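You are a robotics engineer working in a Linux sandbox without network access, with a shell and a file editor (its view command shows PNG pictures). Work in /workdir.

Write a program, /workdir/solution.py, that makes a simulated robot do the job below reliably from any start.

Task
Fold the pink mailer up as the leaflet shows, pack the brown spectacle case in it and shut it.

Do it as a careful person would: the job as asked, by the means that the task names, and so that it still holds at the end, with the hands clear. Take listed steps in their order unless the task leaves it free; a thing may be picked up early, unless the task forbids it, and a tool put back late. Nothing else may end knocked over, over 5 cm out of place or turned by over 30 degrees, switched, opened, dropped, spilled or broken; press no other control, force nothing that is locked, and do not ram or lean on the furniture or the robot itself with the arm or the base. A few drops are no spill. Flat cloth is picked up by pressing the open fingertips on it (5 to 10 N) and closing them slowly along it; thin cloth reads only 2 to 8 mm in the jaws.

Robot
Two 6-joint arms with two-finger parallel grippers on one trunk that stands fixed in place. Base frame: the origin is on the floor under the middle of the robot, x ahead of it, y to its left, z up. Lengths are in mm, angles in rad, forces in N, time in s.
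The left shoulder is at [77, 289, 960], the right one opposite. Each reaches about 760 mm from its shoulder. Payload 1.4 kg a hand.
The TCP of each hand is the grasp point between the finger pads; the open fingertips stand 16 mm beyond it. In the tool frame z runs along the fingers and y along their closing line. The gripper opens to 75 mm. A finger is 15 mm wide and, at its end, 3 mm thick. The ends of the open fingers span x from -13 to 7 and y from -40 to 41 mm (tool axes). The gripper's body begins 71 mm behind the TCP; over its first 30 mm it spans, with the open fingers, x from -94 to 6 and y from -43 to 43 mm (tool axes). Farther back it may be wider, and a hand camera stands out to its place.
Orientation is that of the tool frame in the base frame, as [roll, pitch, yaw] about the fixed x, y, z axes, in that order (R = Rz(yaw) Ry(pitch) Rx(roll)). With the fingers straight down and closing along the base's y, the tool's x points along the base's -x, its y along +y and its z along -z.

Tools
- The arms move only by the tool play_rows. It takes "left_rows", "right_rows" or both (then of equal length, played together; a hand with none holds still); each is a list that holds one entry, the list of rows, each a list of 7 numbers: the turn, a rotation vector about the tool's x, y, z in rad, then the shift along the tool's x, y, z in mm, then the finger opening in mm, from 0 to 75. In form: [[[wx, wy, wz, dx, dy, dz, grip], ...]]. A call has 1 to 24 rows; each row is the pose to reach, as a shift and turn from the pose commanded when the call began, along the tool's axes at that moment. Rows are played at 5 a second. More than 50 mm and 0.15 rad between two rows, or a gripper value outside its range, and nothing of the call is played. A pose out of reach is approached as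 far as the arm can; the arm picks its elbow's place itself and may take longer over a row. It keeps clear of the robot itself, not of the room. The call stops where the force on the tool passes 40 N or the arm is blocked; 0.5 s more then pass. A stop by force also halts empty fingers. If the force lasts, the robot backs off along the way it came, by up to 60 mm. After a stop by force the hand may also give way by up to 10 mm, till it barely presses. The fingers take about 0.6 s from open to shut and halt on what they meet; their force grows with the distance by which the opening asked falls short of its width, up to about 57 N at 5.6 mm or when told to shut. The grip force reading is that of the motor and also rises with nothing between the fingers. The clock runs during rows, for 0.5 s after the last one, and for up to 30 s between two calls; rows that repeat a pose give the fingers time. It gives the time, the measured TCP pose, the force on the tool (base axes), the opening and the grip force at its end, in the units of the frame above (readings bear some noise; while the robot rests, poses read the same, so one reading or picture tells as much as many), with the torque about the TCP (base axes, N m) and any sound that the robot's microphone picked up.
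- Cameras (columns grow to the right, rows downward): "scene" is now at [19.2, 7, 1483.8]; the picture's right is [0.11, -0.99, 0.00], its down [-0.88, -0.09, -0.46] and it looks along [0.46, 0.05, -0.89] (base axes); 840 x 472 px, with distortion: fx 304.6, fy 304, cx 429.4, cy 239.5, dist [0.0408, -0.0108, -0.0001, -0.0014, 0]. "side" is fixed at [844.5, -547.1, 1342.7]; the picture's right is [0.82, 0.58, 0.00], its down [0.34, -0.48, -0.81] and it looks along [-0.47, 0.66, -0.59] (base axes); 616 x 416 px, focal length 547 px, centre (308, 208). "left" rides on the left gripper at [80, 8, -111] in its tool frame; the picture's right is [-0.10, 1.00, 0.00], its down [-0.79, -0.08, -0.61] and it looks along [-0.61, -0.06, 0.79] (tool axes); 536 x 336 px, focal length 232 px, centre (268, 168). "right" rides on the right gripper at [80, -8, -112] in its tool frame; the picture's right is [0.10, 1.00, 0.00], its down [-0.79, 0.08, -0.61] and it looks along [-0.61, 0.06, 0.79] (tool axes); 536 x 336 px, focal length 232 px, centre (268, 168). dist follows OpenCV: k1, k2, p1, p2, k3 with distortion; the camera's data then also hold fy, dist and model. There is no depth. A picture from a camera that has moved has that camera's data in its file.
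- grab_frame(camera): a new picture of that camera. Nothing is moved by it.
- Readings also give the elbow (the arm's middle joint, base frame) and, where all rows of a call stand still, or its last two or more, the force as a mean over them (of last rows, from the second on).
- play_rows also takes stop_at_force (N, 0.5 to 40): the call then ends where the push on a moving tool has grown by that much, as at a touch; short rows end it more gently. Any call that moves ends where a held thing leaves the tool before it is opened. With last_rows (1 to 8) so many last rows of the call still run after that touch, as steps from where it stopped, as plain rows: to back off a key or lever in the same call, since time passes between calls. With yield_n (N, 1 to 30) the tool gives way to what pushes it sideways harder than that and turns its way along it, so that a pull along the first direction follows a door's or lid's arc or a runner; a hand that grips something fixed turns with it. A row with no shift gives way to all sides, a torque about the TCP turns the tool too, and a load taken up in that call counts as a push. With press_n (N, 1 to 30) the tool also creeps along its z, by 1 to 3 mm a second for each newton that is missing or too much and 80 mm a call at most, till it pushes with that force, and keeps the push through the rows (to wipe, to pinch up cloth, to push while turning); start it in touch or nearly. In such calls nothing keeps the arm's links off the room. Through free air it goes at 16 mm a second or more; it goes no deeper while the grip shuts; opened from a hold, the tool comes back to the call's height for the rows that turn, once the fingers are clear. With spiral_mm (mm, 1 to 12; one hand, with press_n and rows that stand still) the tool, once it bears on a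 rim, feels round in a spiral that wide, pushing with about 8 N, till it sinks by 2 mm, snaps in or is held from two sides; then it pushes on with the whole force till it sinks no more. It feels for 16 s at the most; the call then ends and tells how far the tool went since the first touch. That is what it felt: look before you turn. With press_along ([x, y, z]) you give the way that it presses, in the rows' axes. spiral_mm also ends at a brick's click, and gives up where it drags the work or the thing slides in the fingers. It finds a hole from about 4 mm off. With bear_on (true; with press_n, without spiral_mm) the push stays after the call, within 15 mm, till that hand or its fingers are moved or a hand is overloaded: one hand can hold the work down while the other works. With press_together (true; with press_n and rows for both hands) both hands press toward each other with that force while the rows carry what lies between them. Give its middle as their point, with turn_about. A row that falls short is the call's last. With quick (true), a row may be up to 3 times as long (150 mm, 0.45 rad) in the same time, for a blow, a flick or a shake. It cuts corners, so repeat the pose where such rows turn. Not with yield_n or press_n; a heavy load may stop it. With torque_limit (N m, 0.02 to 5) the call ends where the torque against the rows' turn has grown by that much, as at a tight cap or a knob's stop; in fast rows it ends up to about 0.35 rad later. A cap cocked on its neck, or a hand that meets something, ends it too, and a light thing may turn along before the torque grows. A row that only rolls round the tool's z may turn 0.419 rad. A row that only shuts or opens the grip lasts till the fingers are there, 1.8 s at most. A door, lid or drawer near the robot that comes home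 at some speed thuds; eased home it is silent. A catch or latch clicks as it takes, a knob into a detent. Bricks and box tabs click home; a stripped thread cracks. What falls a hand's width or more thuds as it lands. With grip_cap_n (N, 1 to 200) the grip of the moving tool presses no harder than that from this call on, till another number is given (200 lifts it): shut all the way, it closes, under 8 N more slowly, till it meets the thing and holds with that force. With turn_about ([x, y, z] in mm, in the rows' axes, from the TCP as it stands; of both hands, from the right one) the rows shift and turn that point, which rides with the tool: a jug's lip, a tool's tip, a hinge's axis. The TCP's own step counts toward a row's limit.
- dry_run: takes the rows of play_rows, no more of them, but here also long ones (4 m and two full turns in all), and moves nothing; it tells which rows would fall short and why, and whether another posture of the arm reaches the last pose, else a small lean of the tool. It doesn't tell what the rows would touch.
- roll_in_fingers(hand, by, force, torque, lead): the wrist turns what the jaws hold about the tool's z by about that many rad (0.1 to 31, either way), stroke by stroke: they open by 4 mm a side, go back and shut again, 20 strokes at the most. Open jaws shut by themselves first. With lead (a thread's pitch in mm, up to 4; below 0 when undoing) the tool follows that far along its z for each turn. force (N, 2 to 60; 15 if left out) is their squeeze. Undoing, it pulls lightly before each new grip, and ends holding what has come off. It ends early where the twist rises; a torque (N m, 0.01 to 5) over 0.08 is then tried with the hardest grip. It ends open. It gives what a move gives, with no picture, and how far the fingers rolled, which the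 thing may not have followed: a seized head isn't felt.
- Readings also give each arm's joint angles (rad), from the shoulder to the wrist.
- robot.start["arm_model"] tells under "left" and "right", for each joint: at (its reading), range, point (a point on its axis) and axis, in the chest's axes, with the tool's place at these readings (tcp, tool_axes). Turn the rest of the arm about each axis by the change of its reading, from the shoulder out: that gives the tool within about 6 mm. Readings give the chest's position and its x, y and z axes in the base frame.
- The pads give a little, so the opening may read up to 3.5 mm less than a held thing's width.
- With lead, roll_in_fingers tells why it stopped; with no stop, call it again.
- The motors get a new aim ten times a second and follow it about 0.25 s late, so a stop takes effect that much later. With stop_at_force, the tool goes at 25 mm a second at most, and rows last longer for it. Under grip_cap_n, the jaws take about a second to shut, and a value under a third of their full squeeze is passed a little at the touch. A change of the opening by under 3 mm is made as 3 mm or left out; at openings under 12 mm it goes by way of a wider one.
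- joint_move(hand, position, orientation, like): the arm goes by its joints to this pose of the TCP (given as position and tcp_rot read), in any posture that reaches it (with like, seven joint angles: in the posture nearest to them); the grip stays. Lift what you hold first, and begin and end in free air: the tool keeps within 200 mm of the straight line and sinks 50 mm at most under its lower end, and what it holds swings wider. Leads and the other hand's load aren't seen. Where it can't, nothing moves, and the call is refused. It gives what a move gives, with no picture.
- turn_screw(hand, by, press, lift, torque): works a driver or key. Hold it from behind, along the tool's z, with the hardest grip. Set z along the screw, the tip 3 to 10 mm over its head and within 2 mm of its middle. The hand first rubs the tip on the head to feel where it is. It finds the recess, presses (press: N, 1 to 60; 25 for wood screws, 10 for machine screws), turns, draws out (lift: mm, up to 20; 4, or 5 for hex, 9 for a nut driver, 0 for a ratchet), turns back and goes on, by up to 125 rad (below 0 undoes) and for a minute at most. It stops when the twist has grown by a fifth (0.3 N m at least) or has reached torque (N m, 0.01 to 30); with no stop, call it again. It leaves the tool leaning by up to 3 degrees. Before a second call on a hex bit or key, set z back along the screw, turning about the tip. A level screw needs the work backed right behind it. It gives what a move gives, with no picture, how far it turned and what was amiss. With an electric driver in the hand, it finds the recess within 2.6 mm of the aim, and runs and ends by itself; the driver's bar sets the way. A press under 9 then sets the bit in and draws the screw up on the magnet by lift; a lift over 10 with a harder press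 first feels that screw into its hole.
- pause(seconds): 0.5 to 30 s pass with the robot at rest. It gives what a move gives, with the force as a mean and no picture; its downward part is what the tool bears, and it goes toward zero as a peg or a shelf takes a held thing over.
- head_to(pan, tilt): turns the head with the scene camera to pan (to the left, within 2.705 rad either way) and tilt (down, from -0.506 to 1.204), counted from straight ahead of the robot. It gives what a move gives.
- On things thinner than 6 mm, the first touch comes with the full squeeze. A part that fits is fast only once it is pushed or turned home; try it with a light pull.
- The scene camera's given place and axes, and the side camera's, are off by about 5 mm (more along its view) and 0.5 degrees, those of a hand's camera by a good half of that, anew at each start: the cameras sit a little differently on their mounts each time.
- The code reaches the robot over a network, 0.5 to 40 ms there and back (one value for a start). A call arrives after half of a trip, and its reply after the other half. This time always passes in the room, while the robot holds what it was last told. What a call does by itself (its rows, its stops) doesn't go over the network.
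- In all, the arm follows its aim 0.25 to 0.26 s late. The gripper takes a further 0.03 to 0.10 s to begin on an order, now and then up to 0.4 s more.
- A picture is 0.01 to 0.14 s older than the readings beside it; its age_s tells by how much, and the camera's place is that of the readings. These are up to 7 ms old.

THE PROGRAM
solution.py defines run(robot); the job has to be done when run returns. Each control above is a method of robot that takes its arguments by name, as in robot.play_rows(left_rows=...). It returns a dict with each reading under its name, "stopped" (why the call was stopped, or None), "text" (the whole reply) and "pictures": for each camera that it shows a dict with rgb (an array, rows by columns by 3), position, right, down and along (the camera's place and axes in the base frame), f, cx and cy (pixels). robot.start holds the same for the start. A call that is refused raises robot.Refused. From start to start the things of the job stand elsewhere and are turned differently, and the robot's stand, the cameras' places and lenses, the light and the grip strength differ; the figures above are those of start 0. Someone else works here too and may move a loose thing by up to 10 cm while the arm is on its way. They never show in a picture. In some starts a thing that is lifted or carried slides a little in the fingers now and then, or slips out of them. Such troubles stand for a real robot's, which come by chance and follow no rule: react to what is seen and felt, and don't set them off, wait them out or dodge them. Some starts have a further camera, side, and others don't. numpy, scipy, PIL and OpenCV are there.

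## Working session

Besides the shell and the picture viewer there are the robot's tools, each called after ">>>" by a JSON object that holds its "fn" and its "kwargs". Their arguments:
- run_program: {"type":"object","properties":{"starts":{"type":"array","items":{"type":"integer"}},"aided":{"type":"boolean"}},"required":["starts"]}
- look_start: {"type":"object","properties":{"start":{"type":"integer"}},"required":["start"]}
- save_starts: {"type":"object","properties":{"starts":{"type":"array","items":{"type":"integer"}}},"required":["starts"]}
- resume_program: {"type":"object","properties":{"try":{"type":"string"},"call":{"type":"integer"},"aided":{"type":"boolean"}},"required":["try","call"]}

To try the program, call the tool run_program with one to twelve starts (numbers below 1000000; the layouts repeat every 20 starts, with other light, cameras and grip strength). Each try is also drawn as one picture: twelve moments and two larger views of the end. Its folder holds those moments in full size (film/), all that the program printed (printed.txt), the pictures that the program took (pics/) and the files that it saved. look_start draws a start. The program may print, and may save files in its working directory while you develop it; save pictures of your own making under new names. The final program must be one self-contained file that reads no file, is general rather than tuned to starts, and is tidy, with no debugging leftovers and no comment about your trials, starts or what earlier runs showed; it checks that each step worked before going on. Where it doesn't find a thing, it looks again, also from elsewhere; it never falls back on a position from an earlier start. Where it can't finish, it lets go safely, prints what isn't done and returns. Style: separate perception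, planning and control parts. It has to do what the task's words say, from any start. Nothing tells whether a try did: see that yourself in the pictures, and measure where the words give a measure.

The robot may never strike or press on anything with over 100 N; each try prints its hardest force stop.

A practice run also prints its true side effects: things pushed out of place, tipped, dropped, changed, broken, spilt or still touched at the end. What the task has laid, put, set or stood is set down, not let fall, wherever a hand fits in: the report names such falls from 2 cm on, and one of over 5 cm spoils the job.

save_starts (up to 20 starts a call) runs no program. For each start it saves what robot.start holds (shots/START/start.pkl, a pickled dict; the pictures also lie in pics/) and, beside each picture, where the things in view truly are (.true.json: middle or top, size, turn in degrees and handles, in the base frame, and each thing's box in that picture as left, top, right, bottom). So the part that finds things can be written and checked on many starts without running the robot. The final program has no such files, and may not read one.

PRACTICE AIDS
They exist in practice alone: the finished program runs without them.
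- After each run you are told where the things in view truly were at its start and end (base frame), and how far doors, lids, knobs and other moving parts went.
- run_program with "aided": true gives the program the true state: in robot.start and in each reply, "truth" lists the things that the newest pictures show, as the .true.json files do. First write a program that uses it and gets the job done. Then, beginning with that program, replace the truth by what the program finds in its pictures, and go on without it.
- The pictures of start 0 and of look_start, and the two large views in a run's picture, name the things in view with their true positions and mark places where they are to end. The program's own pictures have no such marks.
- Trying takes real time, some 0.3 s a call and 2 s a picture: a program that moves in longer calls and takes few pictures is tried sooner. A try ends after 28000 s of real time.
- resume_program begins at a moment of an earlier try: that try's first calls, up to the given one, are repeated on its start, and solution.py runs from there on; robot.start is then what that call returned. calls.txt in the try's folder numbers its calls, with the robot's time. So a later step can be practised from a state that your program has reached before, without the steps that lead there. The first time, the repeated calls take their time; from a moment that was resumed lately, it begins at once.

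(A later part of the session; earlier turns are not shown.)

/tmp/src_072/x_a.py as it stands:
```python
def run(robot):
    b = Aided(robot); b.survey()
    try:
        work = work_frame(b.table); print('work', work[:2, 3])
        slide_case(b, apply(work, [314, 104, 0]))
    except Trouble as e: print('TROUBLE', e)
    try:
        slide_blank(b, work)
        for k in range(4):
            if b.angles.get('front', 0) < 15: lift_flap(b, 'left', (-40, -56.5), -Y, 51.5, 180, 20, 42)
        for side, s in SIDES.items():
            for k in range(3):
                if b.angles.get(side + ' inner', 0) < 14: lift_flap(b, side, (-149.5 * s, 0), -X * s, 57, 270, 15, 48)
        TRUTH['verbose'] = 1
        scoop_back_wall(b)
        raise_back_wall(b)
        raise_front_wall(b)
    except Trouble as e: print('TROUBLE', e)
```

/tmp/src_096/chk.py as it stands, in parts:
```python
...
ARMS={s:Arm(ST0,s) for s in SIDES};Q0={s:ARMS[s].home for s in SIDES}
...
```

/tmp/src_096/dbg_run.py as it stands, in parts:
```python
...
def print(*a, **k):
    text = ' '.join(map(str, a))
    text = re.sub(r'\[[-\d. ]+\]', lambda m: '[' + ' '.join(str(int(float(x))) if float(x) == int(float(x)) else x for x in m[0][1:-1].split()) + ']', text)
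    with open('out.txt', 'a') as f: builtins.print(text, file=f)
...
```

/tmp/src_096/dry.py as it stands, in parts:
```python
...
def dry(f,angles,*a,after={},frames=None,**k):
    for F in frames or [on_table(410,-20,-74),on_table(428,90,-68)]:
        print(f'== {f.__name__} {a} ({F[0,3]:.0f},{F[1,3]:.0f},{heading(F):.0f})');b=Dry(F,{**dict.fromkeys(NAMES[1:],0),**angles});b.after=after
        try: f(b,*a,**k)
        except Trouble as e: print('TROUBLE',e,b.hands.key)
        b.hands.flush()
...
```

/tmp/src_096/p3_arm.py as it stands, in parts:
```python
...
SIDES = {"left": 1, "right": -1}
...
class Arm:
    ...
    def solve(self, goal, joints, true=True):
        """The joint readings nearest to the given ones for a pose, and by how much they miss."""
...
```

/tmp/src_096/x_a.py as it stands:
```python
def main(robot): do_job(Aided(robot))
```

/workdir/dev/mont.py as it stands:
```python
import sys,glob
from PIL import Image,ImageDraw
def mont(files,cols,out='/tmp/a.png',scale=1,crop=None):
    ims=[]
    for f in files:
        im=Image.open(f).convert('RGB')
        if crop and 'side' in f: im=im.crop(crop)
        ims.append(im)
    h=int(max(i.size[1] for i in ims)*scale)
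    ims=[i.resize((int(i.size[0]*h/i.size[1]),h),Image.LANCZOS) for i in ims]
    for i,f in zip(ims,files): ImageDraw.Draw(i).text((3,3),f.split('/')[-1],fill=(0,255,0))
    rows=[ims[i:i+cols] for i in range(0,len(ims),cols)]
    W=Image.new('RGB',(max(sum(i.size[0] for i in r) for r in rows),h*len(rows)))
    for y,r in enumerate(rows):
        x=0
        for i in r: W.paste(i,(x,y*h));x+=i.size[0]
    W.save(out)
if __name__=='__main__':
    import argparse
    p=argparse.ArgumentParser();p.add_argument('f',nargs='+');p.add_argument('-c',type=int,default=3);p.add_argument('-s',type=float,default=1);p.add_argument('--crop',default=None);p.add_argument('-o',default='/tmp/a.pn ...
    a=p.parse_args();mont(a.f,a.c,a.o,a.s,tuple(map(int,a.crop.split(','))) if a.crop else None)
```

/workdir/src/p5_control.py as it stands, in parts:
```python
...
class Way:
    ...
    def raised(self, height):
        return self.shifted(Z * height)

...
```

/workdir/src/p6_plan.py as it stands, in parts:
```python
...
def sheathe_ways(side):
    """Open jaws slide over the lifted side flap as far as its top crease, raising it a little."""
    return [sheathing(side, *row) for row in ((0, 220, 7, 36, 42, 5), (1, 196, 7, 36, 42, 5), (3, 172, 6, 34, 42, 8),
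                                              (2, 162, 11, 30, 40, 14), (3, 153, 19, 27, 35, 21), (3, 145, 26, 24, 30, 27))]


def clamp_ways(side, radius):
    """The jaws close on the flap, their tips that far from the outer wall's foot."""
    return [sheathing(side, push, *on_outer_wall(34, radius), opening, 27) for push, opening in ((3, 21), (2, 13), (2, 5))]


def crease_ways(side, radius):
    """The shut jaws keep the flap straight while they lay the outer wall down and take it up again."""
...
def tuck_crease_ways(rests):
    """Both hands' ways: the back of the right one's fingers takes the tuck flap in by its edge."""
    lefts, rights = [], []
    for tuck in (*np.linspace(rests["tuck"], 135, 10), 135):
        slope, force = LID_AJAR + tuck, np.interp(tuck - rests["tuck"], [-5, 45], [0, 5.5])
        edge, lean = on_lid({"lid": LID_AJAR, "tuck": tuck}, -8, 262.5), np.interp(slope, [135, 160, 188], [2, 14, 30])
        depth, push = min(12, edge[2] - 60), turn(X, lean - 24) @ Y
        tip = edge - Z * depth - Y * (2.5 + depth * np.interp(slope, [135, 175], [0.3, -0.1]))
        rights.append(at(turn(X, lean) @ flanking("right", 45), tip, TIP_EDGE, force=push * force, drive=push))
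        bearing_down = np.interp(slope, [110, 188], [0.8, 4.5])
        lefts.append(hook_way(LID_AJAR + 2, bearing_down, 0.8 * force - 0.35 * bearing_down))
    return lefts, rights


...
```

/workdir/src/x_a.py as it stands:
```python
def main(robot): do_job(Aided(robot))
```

View /tmp/a.png

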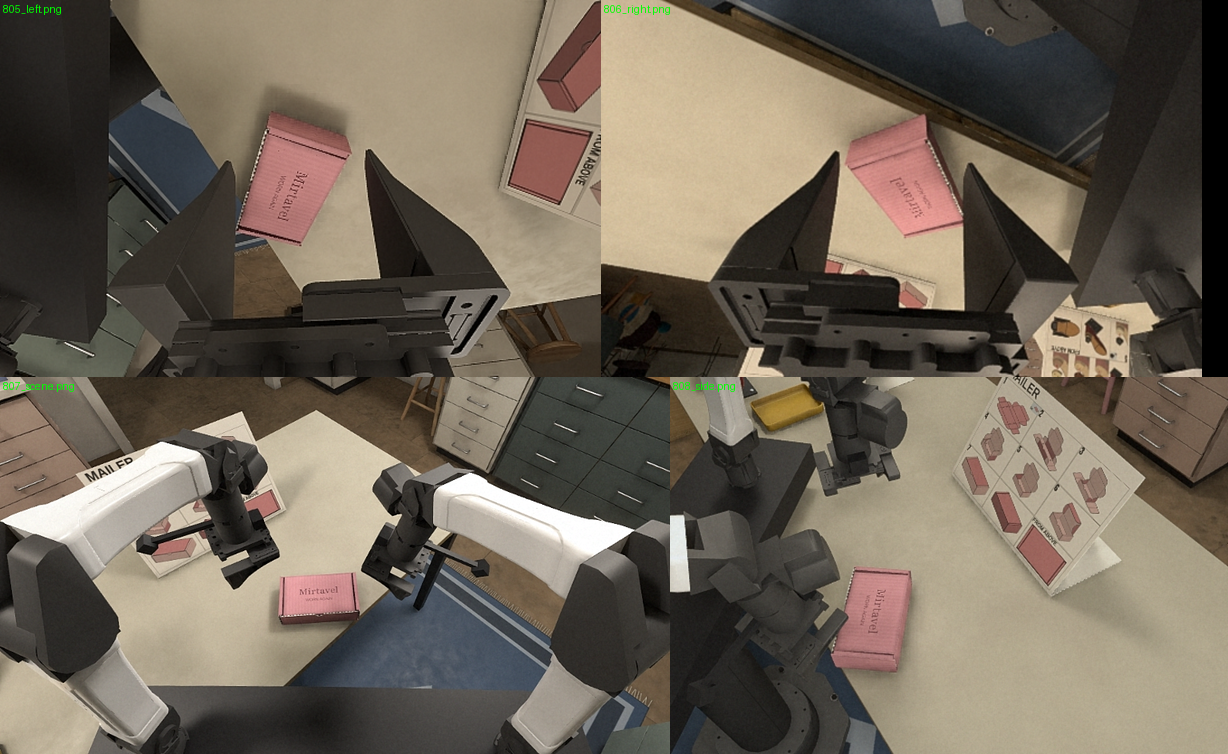

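```bash
cd /workdir/src; sed -i 's/np.linspace(rests\["tuck"\], 135, 10), 135)/np.linspace(rests["tuck"], 128, 10), 128)/; s/min(12, edge\[2\] - 60)/min(12, edge[2] - 62)/' p6_plan.py; ./mk x_a.py
```

```text
(no output)
```

>>> {"fn": "run_program", "kwargs": {"starts": [26,27,28,35,22,23], "aided": true}}

```text
start 26: the program ran to its end; ended at 185 s after 95 calls; force stops 0; side effects: none; picture: runs/099_start26/film.png
truly, at the start (base frame, mm): pink mailer middle [375.0, 155.0, 741.0], turned -53.0 degrees; brown spectacle case middle [625.0, 82.0, 756.0], turned -34.0 degrees; pink mailer inside top [379.0, 157.0, 743.0], turned -53.0 degrees; pink mailer left outer wall middle [301.0, 254.0, 741.0], turned to -0.0 degrees (shut 90.0, open 0.0); pink mailer left wall top middle [283.0, 277.0, 741.0], turned to 0.0 degrees (shut 90.0, open 0.0); pink mailer left front ear middle [239.0, 202.0, 741.0], turned to -0.0 degrees (shut 90.0, open 0.0); pink mailer left back ear middle [368.0, 299.0, 741.0], turned to 0.0 degrees (shut 90.0, open 0.0); pink mailer left inner wall middle [266.0, 300.0, 741.0], turned to 0.0 degrees (shut 90.0, open 0.0); pink mailer front wall middle [310.0, 106.0, 741.0], turned to 0.0 degrees (shut 90.0, open 0.0); pink mailer back wall middle [441.0, 204.0, 741.0], turned to -0.0 degrees (shut 90.0, open 0.0); pink mailer right front ear middle [383.0, 11.0, 741.0], turned to -0.0 degrees (shut 90.0, open 0.0); pink mailer left lid wing middle [443.0, 338.0, 741.0], turned to 0.0 degrees (shut 90.0, open 0.0); pink mailer lid middle [505.0, 253.0, 741.0], turned to -0.0 degrees (shut 90.0, open 0.0); pink mailer right outer wall middle [450.0, 56.0, 741.0], turned to -0.0 degrees (shut 90.0, open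 0.0); pink mailer right wall top middle [467.0, 33.0, 741.0], turned to 0.0 degrees (shut 90.0, open 0.0); pink mailer right inner wall middle [484.0, 10.0, 741.0], turned to 0.0 degrees (shut 90.0, open 0.0)
truly, at the end (base frame, mm): pink mailer middle [375.0, 155.0, 742.0], turned -53.0 degrees; brown spectacle case middle [486.0, -87.0, 758.0], turned -36.0 degrees; pink mailer inside top [379.0, 157.0, 743.0], turned -53.0 degrees; pink mailer right inner wall middle [484.0, 10.0, 742.0], turned to -0.0 degrees (shut 90.0, open 0.0); pink mailer right wall top middle [467.0, 33.0, 742.0], turned to -0.0 degrees (shut 90.0, open 0.0); pink mailer right outer wall middle [450.0, 56.0, 742.0], turned to 0.0 degrees (shut 90.0, open 0.0); pink mailer right front ear middle [383.0, 11.0, 741.0], turned to 0.0 degrees (shut 90.0, open 0.0); pink mailer right back ear middle [512.0, 108.0, 742.0], turned to 0.0 degrees (shut 90.0, open 0.0); pink mailer left inner wall middle [266.0, 300.0, 742.0], turned to -0.0 degrees (shut 90.0, open 0.0); pink mailer left wall top middle [283.0, 277.0, 742.0], turned to -0.0 degrees (shut 90.0, open 0.0); pink mailer left outer wall middle [301.0, 254.0, 742.0], turned to -0.0 degrees (shut 90.0, open 0.0); pink mailer left back ear middle [368.0, 299.0, 742.0], turned to -0.0 degrees (shut 90.0, open 0.0); pink mailer right lid wing middle [570.0, 169.0, 742.0], turned to 0.0 degrees (shut 90.0, open 0.0); pink mailer left front ear middle [239.0, 202.0, 742.0], turned to 0.0 degrees (shut 90.0, open 0.0); pink mailer front wall middle [310.0, 106.0, 741.0], turned to 0.0 degrees (shut 90.0, open 0.0); pink mailer left lid wing middle [443.0, 338.0, 742.0], turned to 0.0 degrees (shut 90.0, open 0.0)
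truly, parts that move: pink mailer left outer wall turns from 90 (shut) to 0 (open) degrees: -0 at the start, -0 to -0 on the way, -0 at the end; pink mailer left wall top turns from 90 (shut) to 0 (open) degrees: 0 at the start, 0 to 0 on the way, -0 at the end; pink mailer left front ear turns from 90 (shut) to 0 (open) degrees: -0 at the start, -0 to -0 on the way, 0 at the end; pink mailer left back ear turns from 90 (shut) to 0 (open) degrees: 0 at the start, 0 to 0 on the way, -0 at the end; pink mailer left inner wall turns from 90 (shut) to 0 (open) degrees: 0 at the start, 0 to 0 on the way, -0 at the end; pink mailer front wall turns from 90 (shut) to 0 (open) degrees: 0 at the start, 0 to 0 on the way, 0 at the end; pink mailer back wall turns from 90 (shut) to 0 (open) degrees: -0 at the start, -0 to -0 on the way, -0 at the end; pink mailer right front ear turns from 90 (shut) to 0 (open) degrees: -0 at the start, -0 to -0 on the way, 0 at the end

start 27: the program ran to its end; ended at 101 s after 57 calls; force stops 0; side effects: none; picture: runs/099_start27/film.png
truly, at the start (base frame, mm): pink mailer middle [417.0, -6.0, 741.0], turned -12.0 degrees; brown spectacle case middle [655.0, -174.0, 756.0], turned -77.0 degrees; pink mailer inside top [418.0, -2.0, 743.0], turned -12.0 degrees; pink mailer left back ear middle [317.0, 98.0, 741.0], turned to 0.0 degrees (shut 90.0, open 0.0); pink mailer left lid wing middle [348.0, 176.0, 741.0], turned to 0.0 degrees (shut 90.0, open 0.0); pink mailer left front ear middle [284.0, -60.0, 741.0], turned to -0.0 degrees (shut 90.0, open 0.0); pink mailer left outer wall middle [296.0, 20.0, 741.0], turned to -0.0 degrees (shut 90.0, open 0.0); pink mailer left wall top middle [268.0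, 26.0, 741.0], turned to 0.0 degrees (shut 90.0, open 0.0); pink mailer left inner wall middle [240.0, 32.0, 741.0], turned to 0.0 degrees (shut 90.0, open 0.0); pink mailer back wall middle [434.0, 75.0, 741.0], turned to -0.0 degrees (shut 90.0, open 0.0); pink mailer front wall middle [400.0, -86.0, 741.0], turned to 0.0 degrees (shut 90.0, open 0.0); pink mailer lid middle [451.0, 153.0, 741.0], turned to -0.0 degrees (shut 90.0, open 0.0); pink mailer tuck flap middle [467.0, 228.0, 741.0], turned to -0.0 degrees (shut 90.0, open 0.0); pink mailer right front ear middle [518.0, -109.0, 741.0], turned to -0.0 degrees (shut 90.0, open 0.0); pink mailer right lid wing middle [554.0, 133.0, 741.0], turned to 0.0 degrees (shut 90.0, open 0.0); pink mailer right back ear middle [551.0, 48.0, 741.0], turned to 0.0 degrees (shut 90.0, open 0.0)
truly, at the end (base frame, mm): pink mailer middle [400.0, -1.0, 742.0], turned -17.0 degrees; brown spectacle case middle [554.0, -197.0, 758.0], turned -78.0 degrees; pink mailer inside top [401.0, 3.0, 743.0], turned -17.0 degrees; pink mailer right front ear middle [489.0, -114.0, 742.0], turned to -0.0 degrees (shut 90.0, open 0.0); pink mailer right inner wall middle [572.0, -55.0, 742.0], turned to -0.0 degrees (shut 90.0, open 0.0); pink mailer right wall top middle [545.0, -47.0, 742.0], turned to -0.0 degrees (shut 90.0, open 0.0); pink mailer right outer wall middle [518.0, -38.0, 742.0], turned to 0.0 degrees (shut 90.0, open 0.0); pink mailer front wall middle [375.0, -79.0, 742.0], turned to -0.0 degrees (shut 90.0, open 0.0); pink mailer right back ear middle [538.0, 40.0, 742.0], turned to 0.0 degrees (shut 90.0, open 0.0); pink mailer left lid wing middle [348.0, 187.0, 742.0], turned to 0.0 degrees (shut 90.0,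 open 0.0); pink mailer back wall middle [424.0, 77.0, 742.0], turned to 0.0 degrees (shut 90.0, open 0.0); pink mailer tuck flap middle [472.0, 227.0, 742.0], turned to -0.0 degrees (shut 90.0, open 0.0); pink mailer right lid wing middle [549.0, 124.0, 742.0], turned to 0.0 degrees (shut 90.0, open 0.0); pink mailer left back ear middle [310.0, 112.0, 742.0], turned to 0.0 degrees (shut 90.0, open 0.0); pink mailer left front ear middle [261.0, -42.0, 742.0], turned to 0.0 degrees (shut 90.0, open 0.0); pink mailer lid middle [448.0, 154.0, 741.0], turned to 0.0 degrees (shut 90.0, open 0.0)
truly, parts that move: pink mailer left back ear turns from 90 (shut) to 0 (open) degrees: 0 at the start, 0 to 0 on the way, 0 at the end; pink mailer left lid wing turns from 90 (shut) to 0 (open) degrees: 0 at the start, 0 to 0 on the way, 0 at the end; pink mailer left front ear turns from 90 (shut) to 0 (open) degrees: -0 at the start, -0 to -0 on the way, 0 at the end; pink mailer left outer wall turns from 90 (shut) to 0 (open) degrees: -0 at the start, -0 to -0 on the way, 0 at the end; pink mailer left wall top turns from 90 (shut) to 0 (open) degrees: 0 at the start, 0 to 0 on the way, -0 at the end; pink mailer left inner wall turns from 90 (shut) to 0 (open) degrees: 0 at the start, 0 to 0 on the way, -0 at the end; pink mailer back wall turns from 90 (shut) to 0 (open) degrees: -0 at the start, -0 to -0 on the way, 0 at the end; pink mailer front wall turns from 90 (shut) to 0 (open) degrees: 0 at the start, 0 to 0 on the way, -0 at the end

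start 28: the program ran to its end; ended at 179 s after 94 calls; force stops 0; side effects: none; picture: runs/099_start28/film.png
truly, at the start (base frame, mm): pink mailer middle [395.0, 85.0, 741.0], turned -23.0 degrees; brown spectacle case middle [653.0, 0.0, 756.0], turned 94.0 degrees; pink mailer inside top [396.0, 89.0, 743.0], turned -23.0 degrees; pink mailer front wall middle [363.0, 10.0, 741.0], turned to 0.0 degrees (shut 90.0, open 0.0); pink mailer left back ear middle [315.0, 206.0, 741.0], turned to 0.0 degrees (shut 90.0, open 0.0); pink mailer left outer wall middle [280.0, 133.0, 741.0], turned to -0.0 degrees (shut 90.0, open 0.0); pink mailer left wall top middle [253.0, 144.0, 741.0], turned to 0.0 degrees (shut 90.0, open 0.0); pink mailer left inner wall middle [227.0, 155.0, 741.0], turned to 0.0 degrees (shut 90.0, open 0.0); pink mailer left front ear middle [253.0, 57.0, 741.0], turned to -0.0 degrees (shut 90.0, open 0.0); pink mailer right front ear middle [474.0, -35.0, 741.0], turned to -0.0 degrees (shut 90.0, open 0.0); pink mailer left lid wing middle [360.0, 277.0, 741.0], turned to 0.0 degrees (shut 90.0, open 0.0); pink mailer back wall middle [426.0, 161.0, 741.0], turned to -0.0 degrees (shut 90.0, open 0.0); pink mailer lid middle [457.0, 235.0, 741.0], turned to -0.0 degrees (shut 90.0, open 0.0); pink mailer right outer wall middle [509.0, 37.0, 741.0], turned to -0.0 degrees (shut 90.0, open 0.0); pink mailer right wall top middle [536.0, 26.0, 741.0], turned to 0.0 degrees (shut 90.0, open 0.0); pink mailer right inner wall middle [562.0, 15.0, 741.0], turned to 0.0 degrees (shut 90.0, open 0.0)
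truly, at the end (base frame, mm): pink mailer middle [394.0, 86.0, 742.0], turned -23.0 degrees; brown spectacle case middle [506.0, -95.0, 758.0], turned 148.0 degrees; pink mailer inside top [396.0, 90.0, 743.0], turned -23.0 degrees; pink mailer right front ear middle [473.0, -35.0, 741.0], turned to -0.0 degrees (shut 90.0, open 0.0); pink mailer right wall top middle [535.0, 27.0, 742.0], turned to -0.0 degrees (shut 90.0, open 0.0); pink mailer right inner wall middle [561.0, 16.0, 742.0], turned to 0.0 degrees (shut 90.0, open 0.0); pink mailer right outer wall middle [509.0, 38.0, 742.0], turned to 0.1 degrees (shut 90.0, open 0.0); pink mailer front wall middle [363.0, 11.0, 742.0], turned to -0.0 degrees (shut 90.0, open 0.0); pink mailer right back ear middle [536.0, 114.0, 742.0], turned to 0.0 degrees (shut 90.0, open 0.0); pink mailer left lid wing middle [361.0, 278.0, 742.0], turned to 0.0 degrees (shut 90.0, open 0.0); pink mailer left back ear middle [316.0, 207.0, 742.0], turned to 0.0 degrees (shut 90.0, open 0.0); pink mailer back wall middle [426.0, 162.0, 742.0], turned to -0.0 degrees (shut 90.0, open 0.0); pink mailer left inner wall middle [227.0, 157.0, 742.0], turned to -0.0 degrees (shut 90.0, open 0.0); pink mailer tuck flap middle [488.0, 306.0, 741.0], turned to 0.0 degrees (shut 90.0, open 0.0); pink mailer left wall top middle [254.0, 146.0, 742.0], turned to -0.0 degrees (shut 90.0, open 0.0); pink mailer lid middle [458.0, 236.0, 741.0], turned to 0.0 degrees (shut 90.0, open 0.0)
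truly, parts that move: pink mailer front wall turns from 90 (shut) to 0 (open) degrees: 0 at the start, 0 to 0 on the way, -0 at the end; pink mailer left back ear turns from 90 (shut) to 0 (open) degrees: 0 at the start, 0 to 0 on the way, 0 at the end; pink mailer left outer wall turns from 90 (shut) to 0 (open) degrees: -0 at the start, -0 to -0 on the way, 0 at the end; pink mailer left wall top turns from 90 (shut) to 0 (open) degrees: 0 at the start, 0 to 0 on the way, -0 at the end; pink mailer left inner wall turns from 90 (shut) to 0 (open) degrees: 0 at the start, 0 to 0 on the way, -0 at the end; pink mailer left front ear turns from 90 (shut) to 0 (open) degrees: -0 at the start, -0 to -0 on the way, 0 at the end; pink mailer right front ear turns from 90 (shut) to 0 (open) degrees: -0 at the start, -0 to -0 on the way, -0 at the end; pink mailer left lid wing turns from 90 (shut) to 0 (open) degrees: 0 at the start, 0 to 0 on the way, 0 at the end

start 35: the program ran to its end; ended at 170 s after 94 calls; force stops 0; side effects: none; picture: runs/099_start35/film.png
truly, at the start (base frame, mm): pink mailer middle [379.0, 56.0, 741.0], turned -73.0 degrees; brown spectacle case middle [670.0, -82.0, 756.0], turned 114.0 degrees; pink mailer inside top [382.0, 57.0, 743.0], turned -73.0 degrees; pink mailer right front ear middle [337.0, -82.0, 741.0], turned to -0.0 degrees (shut 90.0, open 0.0); pink mailer left front ear middle [266.0, 147.0, 741.0], turned to -0.0 degrees (shut 90.0, open 0.0); pink mailer left outer wall middle [342.0, 175.0, 741.0], turned to -0.0 degrees (shut 90.0, open 0.0); pink mailer left wall top middle [333.0, 202.0, 741.0], turned to 0.0 degrees (shut 90.0, open 0.0); pink mailer left inner wall middle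 [325.0, 229.0, 741.0], turned to 0.0 degrees (shut 90.0, open 0.0); pink mailer right wall top middle [424.0, -90.0, 741.0], turned to 0.0 degrees (shut 90.0, open 0.0); pink mailer right outer wall middle [415.0, -62.0, 741.0], turned to -0.0 degrees (shut 90.0, open 0.0); pink mailer right inner wall middle [432.0, -117.0, 741.0], turned to 0.0 degrees (shut 90.0, open 0.0); pink mailer front wall middle [301.0, 32.0, 741.0], turned to 0.0 degrees (shut 90.0, open 0.0); pink mailer left back ear middle [420.0, 194.0, 741.0], turned to 0.0 degrees (shut 90.0, open 0.0); pink mailer right back ear middle [491.0, -34.0, 741.0], turned to 0.0 degrees (shut 90.0, open 0.0); pink mailer back wall middle [457.0, 80.0, 741.0], turned to -0.0 degrees (shut 90.0, open 0.0); pink mailer left lid wing middle [504.0, 205.0, 741.0], turned to 0.0 degrees (shut 90.0, open 0.0)
truly, at the end (base frame, mm): pink mailer middle [379.0, 56.0, 742.0], turned -73.0 degrees; brown spectacle case middle [506.0, -87.0, 759.0], turned 136.0 degrees; pink mailer inside top [382.0, 57.0, 743.0], turned -73.0 degrees; pink mailer right back ear middle [491.0, -34.0, 742.0], turned to -0.0 degrees (shut 90.0, open 0.0); pink mailer right wall top middle [423.0, -90.0, 742.0], turned to -0.1 degrees (shut 90.0, open 0.0); pink mailer right inner wall middle [432.0, -117.0, 741.0], turned to 0.1 degrees (shut 90.0, open 0.0); pink mailer right outer wall middle [415.0, -62.0, 742.0], turned to 0.0 degrees (shut 90.0, open 0.0); pink mailer right lid wing middle [566.0, 4.0, 742.0], turned to -0.0 degrees (shut 90.0, open 0.0); pink mailer back wall middle [457.0, 80.0, 742.0], turned to -0.0 degrees (shut 90.0, open 0.0); pink mailer right front ear middle [337.0, -82.0, 742.0], turned to -0.0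 degrees (shut 90.0, open 0.0); pink mailer lid middle [534.0, 104.0, 742.0], turned to 0.2 degrees (shut 90.0, open 0.0); pink mailer left inner wall middle [325.0, 229.0, 742.0], turned to -0.0 degrees (shut 90.0, open 0.0); pink mailer front wall middle [300.0, 32.0, 742.0], turned to 0.0 degrees (shut 90.0, open 0.0); pink mailer tuck flap middle [607.0, 126.0, 742.0], turned to -0.0 degrees (shut 90.0, open 0.0); pink mailer left wall top middle [334.0, 202.0, 742.0], turned to -0.0 degrees (shut 90.0, open 0.0); pink mailer left outer wall middle [342.0, 175.0, 742.0], turned to 0.0 degrees (shut 90.0, open 0.0)
truly, parts that move: pink mailer right front ear turns from 90 (shut) to 0 (open) degrees: -0 at the start, -0 to -0 on the way, -0 at the end; pink mailer left front ear turns from 90 (shut) to 0 (open) degrees: -0 at the start, -0 to -0 on the way, 0 at the end; pink mailer left outer wall turns from 90 (shut) to 0 (open) degrees: -0 at the start, -0 to -0 on the way, 0 at the end; pink mailer left wall top turns from 90 (shut) to 0 (open) degrees: 0 at the start, 0 to 0 on the way, -0 at the end; pink mailer left inner wall turns from 90 (shut) to 0 (open) degrees: 0 at the start, 0 to 0 on the way, -0 at the end; pink mailer right wall top turns from 90 (shut) to 0 (open) degrees: 0 at the start, -0.2 to 0.2 on the way, -0.1 at the end; pink mailer right outer wall turns from 90 (shut) to 0 (open) degrees: -0 at the start, -0.2 to -0 on the way, 0 at the end; pink mailer right inner wall turns from 90 (shut) to 0 (open) degrees: 0 at the start, 0 to 0.3 on the way, 0.1 at the end

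start 22: the program ran to its end; ended at 74 s after 38 calls; force stops 0; side effects: none; picture: runs/099_start22/film.png
truly, at the start (base frame, mm): pink mailer middle [283.0, 103.0, 741.0], turned -9.0 degrees; brown spectacle case middle [575.0, -129.0, 756.0], turned -60.0 degrees; pink mailer inside top [284.0, 107.0, 743.0], turned -9.0 degrees; pink mailer lid middle [308.0, 264.0, 741.0], turned to -0.0 degrees (shut 90.0, open 0.0); pink mailer back wall middle [296.0, 185.0, 741.0], turned to -0.0 degrees (shut 90.0, open 0.0); pink mailer right lid wing middle [412.0, 250.0, 741.0], turned to 0.0 degrees (shut 90.0, open 0.0); pink mailer tuck flap middle [320.0, 340.0, 741.0], turned to -0.0 degrees (shut 90.0, open 0.0); pink mailer right back ear middle [414.0, 165.0, 741.0], turned to 0.0 degrees (shut 90.0, open 0.0); pink mailer left lid wing middle [204.0, 281.0, 741.0], turned to 0.0 degrees (shut 90.0, open 0.0); pink mailer left back ear middle [177.0, 201.0, 741.0], turned to 0.0 degrees (shut 90.0, open 0.0); pink mailer right outer wall middle [406.0, 85.0, 741.0], turned to -0.0 degrees (shut 90.0, open 0.0); pink mailer right wall top middle [434.0, 80.0, 741.0], turned to 0.0 degrees (shut 90.0, open 0.0); pink mailer left outer wall middle [161.0, 122.0, 741.0], turned to -0.0 degrees (shut 90.0, open 0.0); pink mailer right inner wall middle [462.0, 76.0, 741.0], turned to 0.0 degrees (shut 90.0, open 0.0); pink mailer front wall middle [271.0, 22.0, 741.0], turned to 0.0 degrees (shut 90.0, open 0.0); leaflet middle [582.0, 358.0, 873.0], turned -46.0 degrees
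truly, at the end (base frame, mm): pink mailer middle [283.0, 103.0, 741.0], turned -9.0 degrees; brown spectacle case middle [575.0, -129.0, 756.0], turned -60.0 degrees; pink mailer inside top [284.0, 107.0, 743.0], turned -9.0 degrees; pink mailer tuck flap middle [320.0, 340.0, 741.0], turned to -0.0 degrees (shut 90.0, open 0.0); pink mailer left lid wing middle [204.0, 281.0, 741.0], turned to 0.0 degrees (shut 90.0, open 0.0); pink mailer lid middle [308.0, 264.0, 741.0], turned to -0.0 degrees (shut 90.0, open 0.0); pink mailer right lid wing middle [412.0, 250.0, 741.0], turned to 0.0 degrees (shut 90.0, open 0.0); pink mailer back wall middle [296.0, 185.0, 741.0], turned to -0.0 degrees (shut 90.0, open 0.0); pink mailer left back ear middle [177.0, 201.0, 741.0], turned to 0.0 degrees (shut 90.0, open 0.0); leaflet middle [582.0, 358.0, 873.0], turned -46.0 degrees; pink mailer right back ear middle [414.0, 165.0, 741.0], turned to 0.0 degrees (shut 90.0, open 0.0); pink mailer left outer wall middle [161.0, 122.0, 741.0], turned to -0.0 degrees (shut 90.0, open 0.0); pink mailer right outer wall middle [406.0, 85.0, 741.0], turned to -0.0 degrees (shut 90.0, open 0.0); pink mailer right wall top middle [434.0, 80.0, 741.0], turned to 0.0 degrees (shut 90.0, open 0.0); pink mailer front wall middle [271.0, 22.0, 741.0], turned to 0.0 degrees (shut 90.0, open 0.0); pink mailer left front ear middle [153.0, 41.0, 741.0], turned to -0.0 degrees (shut 90.0, open 0.0)
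truly, parts that move: pink mailer lid turns from 90 (shut) to 0 (open) degrees: -0 at the start, -0 to -0 on the way, -0 at the end; pink mailer back wall turns from 90 (shut) to 0 (open) degrees: -0 at the start, -0 to -0 on the way, -0 at the end; pink mailer right lid wing turns from 90 (shut) to 0 (open) degrees: 0 at the start, 0 to 0 on the way, 0 at the end; pink mailer tuck flap turns from 90 (shut) to 0 (open) degrees: -0 at the start, -0 to -0 on the way, -0 at the end; pink mailer right back ear turns from 90 (shut) to 0 (open) degrees: 0 at the start, 0 to 0 on the way, 0 at the end; pink mailer left lid wing turns from 90 (shut) to 0 (open) degrees: 0 at the start, 0 to 0 on the way, 0 at the end; pink mailer left back ear turns from 90 (shut) to 0 (open) degrees: 0 at the start, 0 to 0 on the way, 0 at the end; pink mailer right outer wall turns from 90 (shut) to 0 (open) degrees: -0 at the start, -0 to -0 on the way, -0 at the end
  return _methods._mean(a, axis=axis, dtype=dtype,
  ret = ret.dtype.type(ret / rcount)

start 23: the program ran to its end; ended at 730 s after 463 calls; force stops 0; side effects: none; picture: runs/099_start23/film.png
truly, at the start (base frame, mm): pink mailer middle [282.0, 93.0, 741.0], turned -40.0 degrees; brown spectacle case middle [563.0, -41.0, 756.0], turned -128.0 degrees; pink mailer inside top [285.0, 96.0, 743.0], turned -40.0 degrees; pink mailer lid middle [387.0, 217.0, 741.0], turned to -0.0 degrees (shut 90.0, open 0.0); pink mailer tuck flap middle [436.0, 276.0, 741.0], turned to -0.0 degrees (shut 90.0, open 0.0); pink mailer left lid wing middle [307.0, 286.0, 741.0], turned to 0.0 degrees (shut 90.0, open 0.0); pink mailer back wall middle [335.0, 155.0, 741.0], turned to -0.0 degrees (shut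 90.0, open 0.0); pink mailer right lid wing middle [468.0, 150.0, 741.0], turned to 0.0 degrees (shut 90.0, open 0.0); pink mailer left back ear middle [242.0, 231.0, 741.0], turned to 0.0 degrees (shut 90.0, open 0.0); pink mailer right back ear middle [426.0, 77.0, 741.0], turned to 0.0 degrees (shut 90.0, open 0.0); leaflet middle [626.0, 327.0, 873.0], turned -38.0 degrees; pink mailer left outer wall middle [187.0, 172.0, 741.0], turned to -0.0 degrees (shut 90.0, open 0.0); pink mailer left wall top middle [165.0, 191.0, 741.0], turned to 0.0 degrees (shut 90.0, open 0.0); pink mailer right outer wall middle [377.0, 13.0, 741.0], turned to -0.0 degrees (shut 90.0, open 0.0); pink mailer left inner wall middle [143.0, 209.0, 741.0], turned to 0.0 degrees (shut 90.0, open 0.0); pink mailer right wall top middle [399.0, -6.0, 741.0], turned to 0.0 degrees (shut 90.0, open 0.0)
truly, at the end (base frame, mm): pink mailer middle [421.0, -35.0, 741.0], turned -72.0 degrees; brown spectacle case middle [619.0, -299.0, 756.0], turned -179.0 degrees; pink mailer inside top [425.0, -34.0, 743.0], turned -72.0 degrees; pink mailer right front ear middle [421.0, -139.0, 766.0], turned to 81.0 degrees (shut 90.0, open 0.0); pink mailer left lid wing middle [484.0, 95.0, 840.0], turned to -5.6 degrees (shut 90.0, open 0.0); pink mailer right lid wing middle [546.0, -106.0, 841.0], turned to 1.3 degrees (shut 90.0, open 0.0); pink mailer right inner wall middle [476.0, -207.0, 749.0], turned to 17.6 degrees (shut 90.0, open 0.0); pink mailer right wall top middle [468.0, -181.0, 742.0], turned to -0.4 degrees (shut 90.0, open 0.0); pink mailer right back ear middle [492.0, -116.0, 773.0], turned to 82.0 degrees (shut 90.0, open 0.0); pink mailer right outer wall middle [459.0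, -153.0, 742.0], turned to 0.0 degrees (shut 90.0, open 0.0); pink mailer left front ear middle [360.0, 50.0, 766.0], turned to 78.7 degrees (shut 90.0, open 0.0); pink mailer left back ear middle [433.0, 71.0, 773.0], turned to 82.4 degrees (shut 90.0, open 0.0); pink mailer left inner wall middle [367.0, 136.0, 752.0], turned to 24.5 degrees (shut 90.0, open 0.0); pink mailer tuck flap middle [542.0, 3.0, 911.0], turned to 0.0 degrees (shut 90.0, open 0.0); pink mailer left wall top middle [375.0, 111.0, 742.0], turned to -0.9 degrees (shut 90.0, open 0.0); pink mailer left outer wall middle [384.0, 83.0, 742.0], turned to 0.1 degrees (shut 90.0, open 0.0)
truly, parts that move: pink mailer lid turns from 90 (shut) to 0 (open) degrees: -0 at the start, -3.4 to 3.7 on the way, -0.4 at the end; pink mailer tuck flap turns from 90 (shut) to 0 (open) degrees: -0 at the start, -0 to 0.1 on the way, 0 at the end; pink mailer left lid wing turns from 90 (shut) to 0 (open) degrees: 0 at the start, -15.8 to 14.2 on the way, -5.6 at the end; pink mailer back wall turns from 90 (shut) to 0 (open) degrees: -0 at the start, -0.3 to 143.3 on the way, 67.9 at the end; pink mailer right lid wing turns from 90 (shut) to 0 (open) degrees: 0 at the start, 0 to 1.4 on the way, 1.3 at the end; pink mailer left back ear turns from 90 (shut) to 0 (open) degrees: 0 at the start, -18.9 to 159.8 on the way, 82.4 at the end; pink mailer right back ear turns from 90 (shut) to 0 (open) degrees: 0 at the start, -5.6 to 160 on the way, 82 at the end; pink mailer left outer wall turns from 90 (shut) to 0 (open) degrees: -0 at the start, -7.1 to 8.5 on the way, 0.1 at the end
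```

```bash
cd /workdir; ./brief 099 | grep -v '~~' | cut -c1-130
```

```text
=== /workdir/runs/099_start22
  return _methods._mean(a, axis=axis, dtype=dtype,
  ret = ret.dtype.type(ret / rcount)
=== /workdir/runs/099_start23
    calibrated [7, 7] 2.22
    case [564 -25] 54 goal [630 -279] [563.0, -41.0, 756.0] -128.0 0
    case [628 -281] 3 goal [630 -279] [619.0, -299.0, 756.0] -179.0 0
1@58 276,102,-38 [1 4 1]  
2@78 slide_blank 1 404,5,-63 [0 1 4]  
3@98 slide_blank 2 426,-14,-69 [0 -1 3]  
4@116 lift_side_flap left 1 426,-18,-69 [0 4 -1] LI=18 
5@128 lift_side_flap right 1 422,-3,-70 [-1 -15 2]  
6@146 lift_side_flap right 2 420,3,-71 [-1 -6 0] RI=20 
7@166 slide_blank 3 422,-17,-70 [-1 -2 3] LI=14 RI=16 
8@184 lift_side_flap left 2 422,-23,-70 [-1 6 -2] LI=30 
9@208 lift_front_wall 1 422,-14,-69 [1 -9 3] LI=24 front=22 
10@234 scoop_back_wall 1 422,-16,-69 [0 2 0] front=16 back=43 
11@263 raise_back_wall 1 420,-23,-72 [-3 6 -5] back=78 LBE=-6 LW=-6 RBE=-6 
12@293 raise_front_wall 1 422,-24,-70 [2 1 2] front=89 LFE=-39 RFE=-39 
13@332 fold_ears left 1 422,-23,-70 [0 -1 0] front=81 back=69 LFE=87 LBE=83 
14@371 fold_ears right 1 422,-23,-70 [0 0 0] back=66 RFE=82 RBE=83 
    crease_side_wall: the right hand can't reach its place
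15@382 crease_side_wall right 1 398,-6,-72 [-2 -24 -16] LFE=79 
16@394 shift_tray 1 419,-22,-71 [-1 0 -6] front=89 
    crease_side_wall: the right hand can't reach its place
17@405 crease_side_wall right 2 394,-8,-72 [-1 -22 -19] front=86 
18@417 shift_tray 2 418,-21,-71 [-1 -2 -7] front=89 
    crease_side_wall: the right hand can't reach its place
19@428 crease_side_wall right 3 393,-4,-72 [-1 -23 -18]  
20@440 shift_tray 3 422,-19,-71 [-1 -2 -3]  
    crease_side_wall: the right hand can't reach its place
21@451 crease_side_wall right 4 395,-4,-72 [-1 -23 -20] front=85 
22@463 shift_tray 4 420,-20,-70 [0 -1 -5] front=89 
    TROUBLE crease_side_wall right doesn't succeed
=== /workdir/runs/099_start26
    calibrated [8, 7] 0.75
    case [633 84] -31 goal [630 -174] [625.0, 82.0, 756.0] -34.0 0
    case [530 -60] -37 goal [630 -174] [523.0, -62.0, 758.0] -38.0 1
    fetch_case: the right hand can't reach its place
    case [525 -66] -37 goal [630 -174] [517.0, -68.0, 758.0] -37.0 1
    fetch_case: the right hand can't reach its place
    case [516 -73] -37 goal [630 -174] [508.0, -75.0, 758.0] -37.0 1
    fetch_case: the right hand can't reach its place
    case [507 -79] -36 goal [630 -174] [499.0, -81.0, 758.0] -37.0 1
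    fetch_case: the right hand can't reach its place
    TROUBLE the case can't be set aside
=== /workdir/runs/099_start27
    calibrated [8, 4] 0.77
    case [655 -163] -75 goal [630 -279] [655.0, -174.0, 756.0] -77.0 0
    case [560 -186] -74 goal [630 -279] [560.0, -196.0, 756.0] -76.0 0
    fetch_case: the right hand can't reach its place
=== /workdir/runs/099_start28
    calibrated [8, 8] 0.84
    case [649 4] -87 goal [630 -254] [653.0, 0.0, 756.0] 94.0 0
    case [542 -61] -33 goal [630 -254] [544.0, -64.0, 758.0] 146.0 2
    fetch_case: the right hand can't reach its place
    case [536 -66] -33 goal [630 -254] [538.0, -68.0, 758.0] 147.0 1
    fetch_case: the right hand can't reach its place
    case [524 -76] -33 goal [630 -254] [527.0, -79.0, 758.0] 147.0 1
    fetch_case: the right hand can't reach its place
    case [514 -84] -33 goal [630 -254] [516.0, -87.0, 758.0] 147.0 2
    fetch_case: the right hand can't reach its place
    TROUBLE the case can't be set aside
=== /workdir/runs/099_start35
    calibrated [8, 8] 0.74
    case [677 -77] 116 goal [630 -279] [670.0, -82.0, 756.0] 114.0 0
    case [538 -61] -38 goal [630 -279] [531.0, -65.0, 758.0] 142.0 2
    fetch_case: the right hand can't reach its place
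    case [536 -66] -39 goal [630 -279] [529.0, -70.0, 758.0] 141.0 2
    fetch_case: the right hand can't reach its place
    case [526 -76] -40 goal [630 -279] [518.0, -78.0, 758.0] 140.0 2
    fetch_case: the right hand can't reach its place
    case [520 -78] -43 goal [630 -279] [513.0, -82.0, 758.0] 137.0 2
    fetch_case: the right hand can't reach its place
    TROUBLE the case can't be set aside
```

```bash
cd /workdir/runs; for d in 099_*; do echo $d $(ls $d/pics | grep -c png) $(ls -l --time-style=+%T $d/pics/*.png | awk '{print $6}' | sort | sed -n '1p;$p'); done; ls 099_start23/pics/*.png | sed -n '100,125p' | xargs -n1 basename | tr '\n' ' '; sed -n 100,112p 099_start23/calls.txt | cut -c1-150; cat 099_start22/printed.txt | head; cat 099_start22/out.txt; cat 099_start27/out.txt; ls 099_start22 099_start27
```

```text
099_start22 21 00:00:00 00:00:00
099_start23 129 00:00:00 00:00:00
099_start26 31 00:00:00 00:00:00
099_start27 25 00:00:00 00:00:00
099_start28 31 00:00:00 00:00:00
099_start35 31 00:00:00 00:00:00
422_scene.png 423_side.png 432_left.png 433_right.png 434_scene.png 435_side.png 443_left.png 444_right.png 445_scene.png 446_side.png 455_left.png 456_right.png 457_scene.png 458_side.png 466_left.png 467_right.png 468_scene.png 469_side.png 478_left.png 479_right.png 480_scene.png 481_side.png 489_left.png 490_right.png 491_scene.png 492_side.png 100 159.0 s play_rows
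101 161.7 s play_rows
102 162.9 s play_rows
103 169.4 s play_rows
104 172.1 s play_rows
105 174.7 s play_rows
106 176.9 s play_rows
107 178.3 s play_rows
108 179.6 s play_rows
109 180.9 s play_rows
110 182.3 s play_rows
111 184.8 s play_rows
112 187.4 s play_rows
numpy/_core/fromnumeric.py:3860: RuntimeWarning: Mean of empty slice.
  return _methods._mean(a, axis=axis, dtype=dtype,
numpy/_core/_methods.py:144: RuntimeWarning: invalid value encountered in scalar divide
  ret = ret.dtype.type(ret / rcount)
TROUBLE ~^^   File "solution.py", line 2094, in survey     Bench.survey(self); TRUTH['off'] = self.frame @ inverse(TRUTH['F'])     ~~~~~~~~~~~~^^^^^^   File "solution.py", line 1469, in survey     self.frame, miss = calibrate(self.arms, sightings, frame)                        ~~~~~~~~~^^^^^^^^^^^^^^^^^^^^^^^^^^^^^   File "solution.py", line 599, in calibrate     apexes = {side: find_apexes(arm, [s.picture for s in sightings[side]])                     ~~~~~~~~~~~^^^^^^^^^^^^^^^^^^^^^^^^^^^^^^^^^^^^^^^^^^^   File "solution.py", line 578, in find_apexes     for guess in image_of(pictures[0], apply(inverse(arm.mount), APEXES)):                           ~~~~~~~~^^^ IndexError: list index out of range 
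calibrated [8, 4] 0.77
case [655 -163] -75 goal [630 -279] [655.0, -174.0, 756.0] -77.0 0
  ~~ box [-4, -14, 1] call 44 park_case | bench.attempt(fetch_case, case, place)
case [560 -186] -74 goal [630 -279] [560.0, -196.0, 756.0] -76.0 0
fetch_case: the right hand can't reach its place
099_start22:
calls.txt
film
film.png
out.txt
pics
printed.txt
solution.py

099_start27:
calls.txt
film
film.png
out.txt
pics
printed.txt
solution.py
```

```bash
cd /workdir/src; cat > ../dev/t/h1.py <<'E'
exec(open('/workdir/src/dry.py').read())
for s in SIDES: print(s,ARMS[s].limits.round(2),ARMS[s].home.round(2))
d=pickle.load(open('/workdir/runs/099_start23/s14.pkl','rb'));print(d['errors'])
F=d['frame'];arm=ARMS['right'];arm.errors=d['errors']['right'];q=arm.home
w=sheathe_ways('right')
for way in [w[0].raised(90),*w,*clamp_ways('right',51),*crease_ways('right',51)]:
    q,m=arm.solve(F@way.tool,q);print(q.round(2),round(m,1))
for f in glob.glob('/workdir/runs/*/s01.pkl'):
    d=pickle.load(open(f,'rb'));print(f[14:26],*[e[:6].round(1) for e in d['errors'].values()])
E
python3 ../dev/t/h1.py; cat out.txt; rm out.txt; cd ..; python3 dev/mont.py runs/099_start22/pics/0*_right.png runs/099_start22/pics/0*_left.png runs/099_start22/pics/002_scene.png -c 5 -s 0.55
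```

```text
left [[-2.53 -1.49  0.08 -1.49  0.08 -2.01]
 [ 2.97  2.01  3.    1.49  3.06  2.01]] [0.58 0.34 1.53 1.27 1.58 0.58]
right [[-2.53 -1.49  0.08 -1.49  0.08 -2.01]
 [ 2.97  2.01  3.    1.49  3.06  2.01]] [0.49 0.19 1.63 1.33 1.56 0.49]
{'left': array([-2.48022387,  0.25803945,  0.8559172 ,  2.68594045,  1.40845272,  0.83689457, -0.22131944, -0.26177963, -0.11164511, -1.77805878,  0.81743923, -3.87660264]), 'right': array([ 2.33506329, -0.20276782,  0.60708498, -2.34146594,  0.87232882, -1.11225394, -0.13212635, -0.17362443,  0.54072098, -3.83084555,  3.09420602, -3.23638638])}
[-0.09  1.21  0.58  1.49  0.85 -0.42] 40.6
[-0.09  1.3   0.76  1.35  0.85 -0.42] 0.0
[-0.05  1.22  0.91  1.23  0.84 -0.36] 0.0
[-0.01  1.11  1.15  1.02  0.82 -0.27] 0.0
[ 0.01  0.96  1.41  0.74  0.83 -0.16] 0.0
[ 0.04  0.79  1.68  0.44  0.9  -0.03] 0.0
[0.08 0.67 1.87 0.21 0.99 0.06] 0.0
[0.11 0.62 1.95 0.11 1.05 0.09] 0.0
[0.1  0.63 1.95 0.11 1.05 0.08] 0.0
[0.09 0.63 1.95 0.11 1.05 0.07] 0.0
[0.18 0.6  1.98 0.09 1.28 0.04] 0.0
[0.27 0.59 2.   0.06 1.51 0.01] 0.0
[ 0.36  0.62  2.    0.03  1.72 -0.01] 0.0
[ 0.43  0.66  1.99  0.01  1.89 -0.03] 0.0
[ 0.4   0.62  1.99  0.05  1.82 -0.02] 0.0
[0.4  0.57 1.98 0.11 1.79 0.  ] 0.0
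[0.43 0.55 1.96 0.16 1.8  0.03] 0.0
[0.45 0.54 1.95 0.19 1.81 0.05] 0.0
[0.36 0.53 1.97 0.15 1.65 0.04] 0.0
[0.24 0.56 1.98 0.11 1.4  0.03] 0.0
023_start0/s [-2.3  0.1  0.2 -0.4 -0.1  1.1] [ 0.2  0.2  0.4 -4.3 -2.1  4.4]
084_start1/s [-0.5  0.1 -0.  -1.3 -0.4 -0.3] [ 0.7  0.4 -0.3 -2.1  1.4 -0.2]
099_start23/ [-2.5  0.3  0.9  2.7  1.4  0.8] [ 2.3 -0.2  0.6 -2.3  0.9 -1.1]
049_start0/s [-2.4  0.2  0.1 -0.2 -0.2  1.1] [ 0.2  0.2  0.3 -4.2 -2.1  4.4]
049_start7/s [-2.1 -0.1  0.9  1.6 -0.9  1.2] [ 0.7 -0.   0.5 -1.5 -0.7  0.7]
021_start6/s [-1.6 -0.4  0.7 -2.2 -2.1 -1. ] [-0.   0.2 -0.1 -1.9 -0.9 -0.7]
084_start6/s [-1.8 -0.4  0.7 -2.2 -2.1 -1. ] [ 0.1  0.6 -0.8 -1.6 -1.1 -0.8]
049_start6/s [-1.9 -0.4  0.7 -2.2 -2.2 -0.9] [-0.   0.6 -0.9 -1.6 -1.2 -1. ]
049_start2/s [ 0.3 -0.4  0.6 -2.5  0.1 -0.2] [-1.9  0.3  0.5  0.3 -1.7  2.5]
049_start1/s [-0.6  0.1  0.  -1.4 -0.4 -0.2] [ 0.6  0.5 -0.5 -2.1  1.3 -0.3]cat: out.txt: No such file or directory
rm: cannot remove 'out.txt': No such file or directory
```

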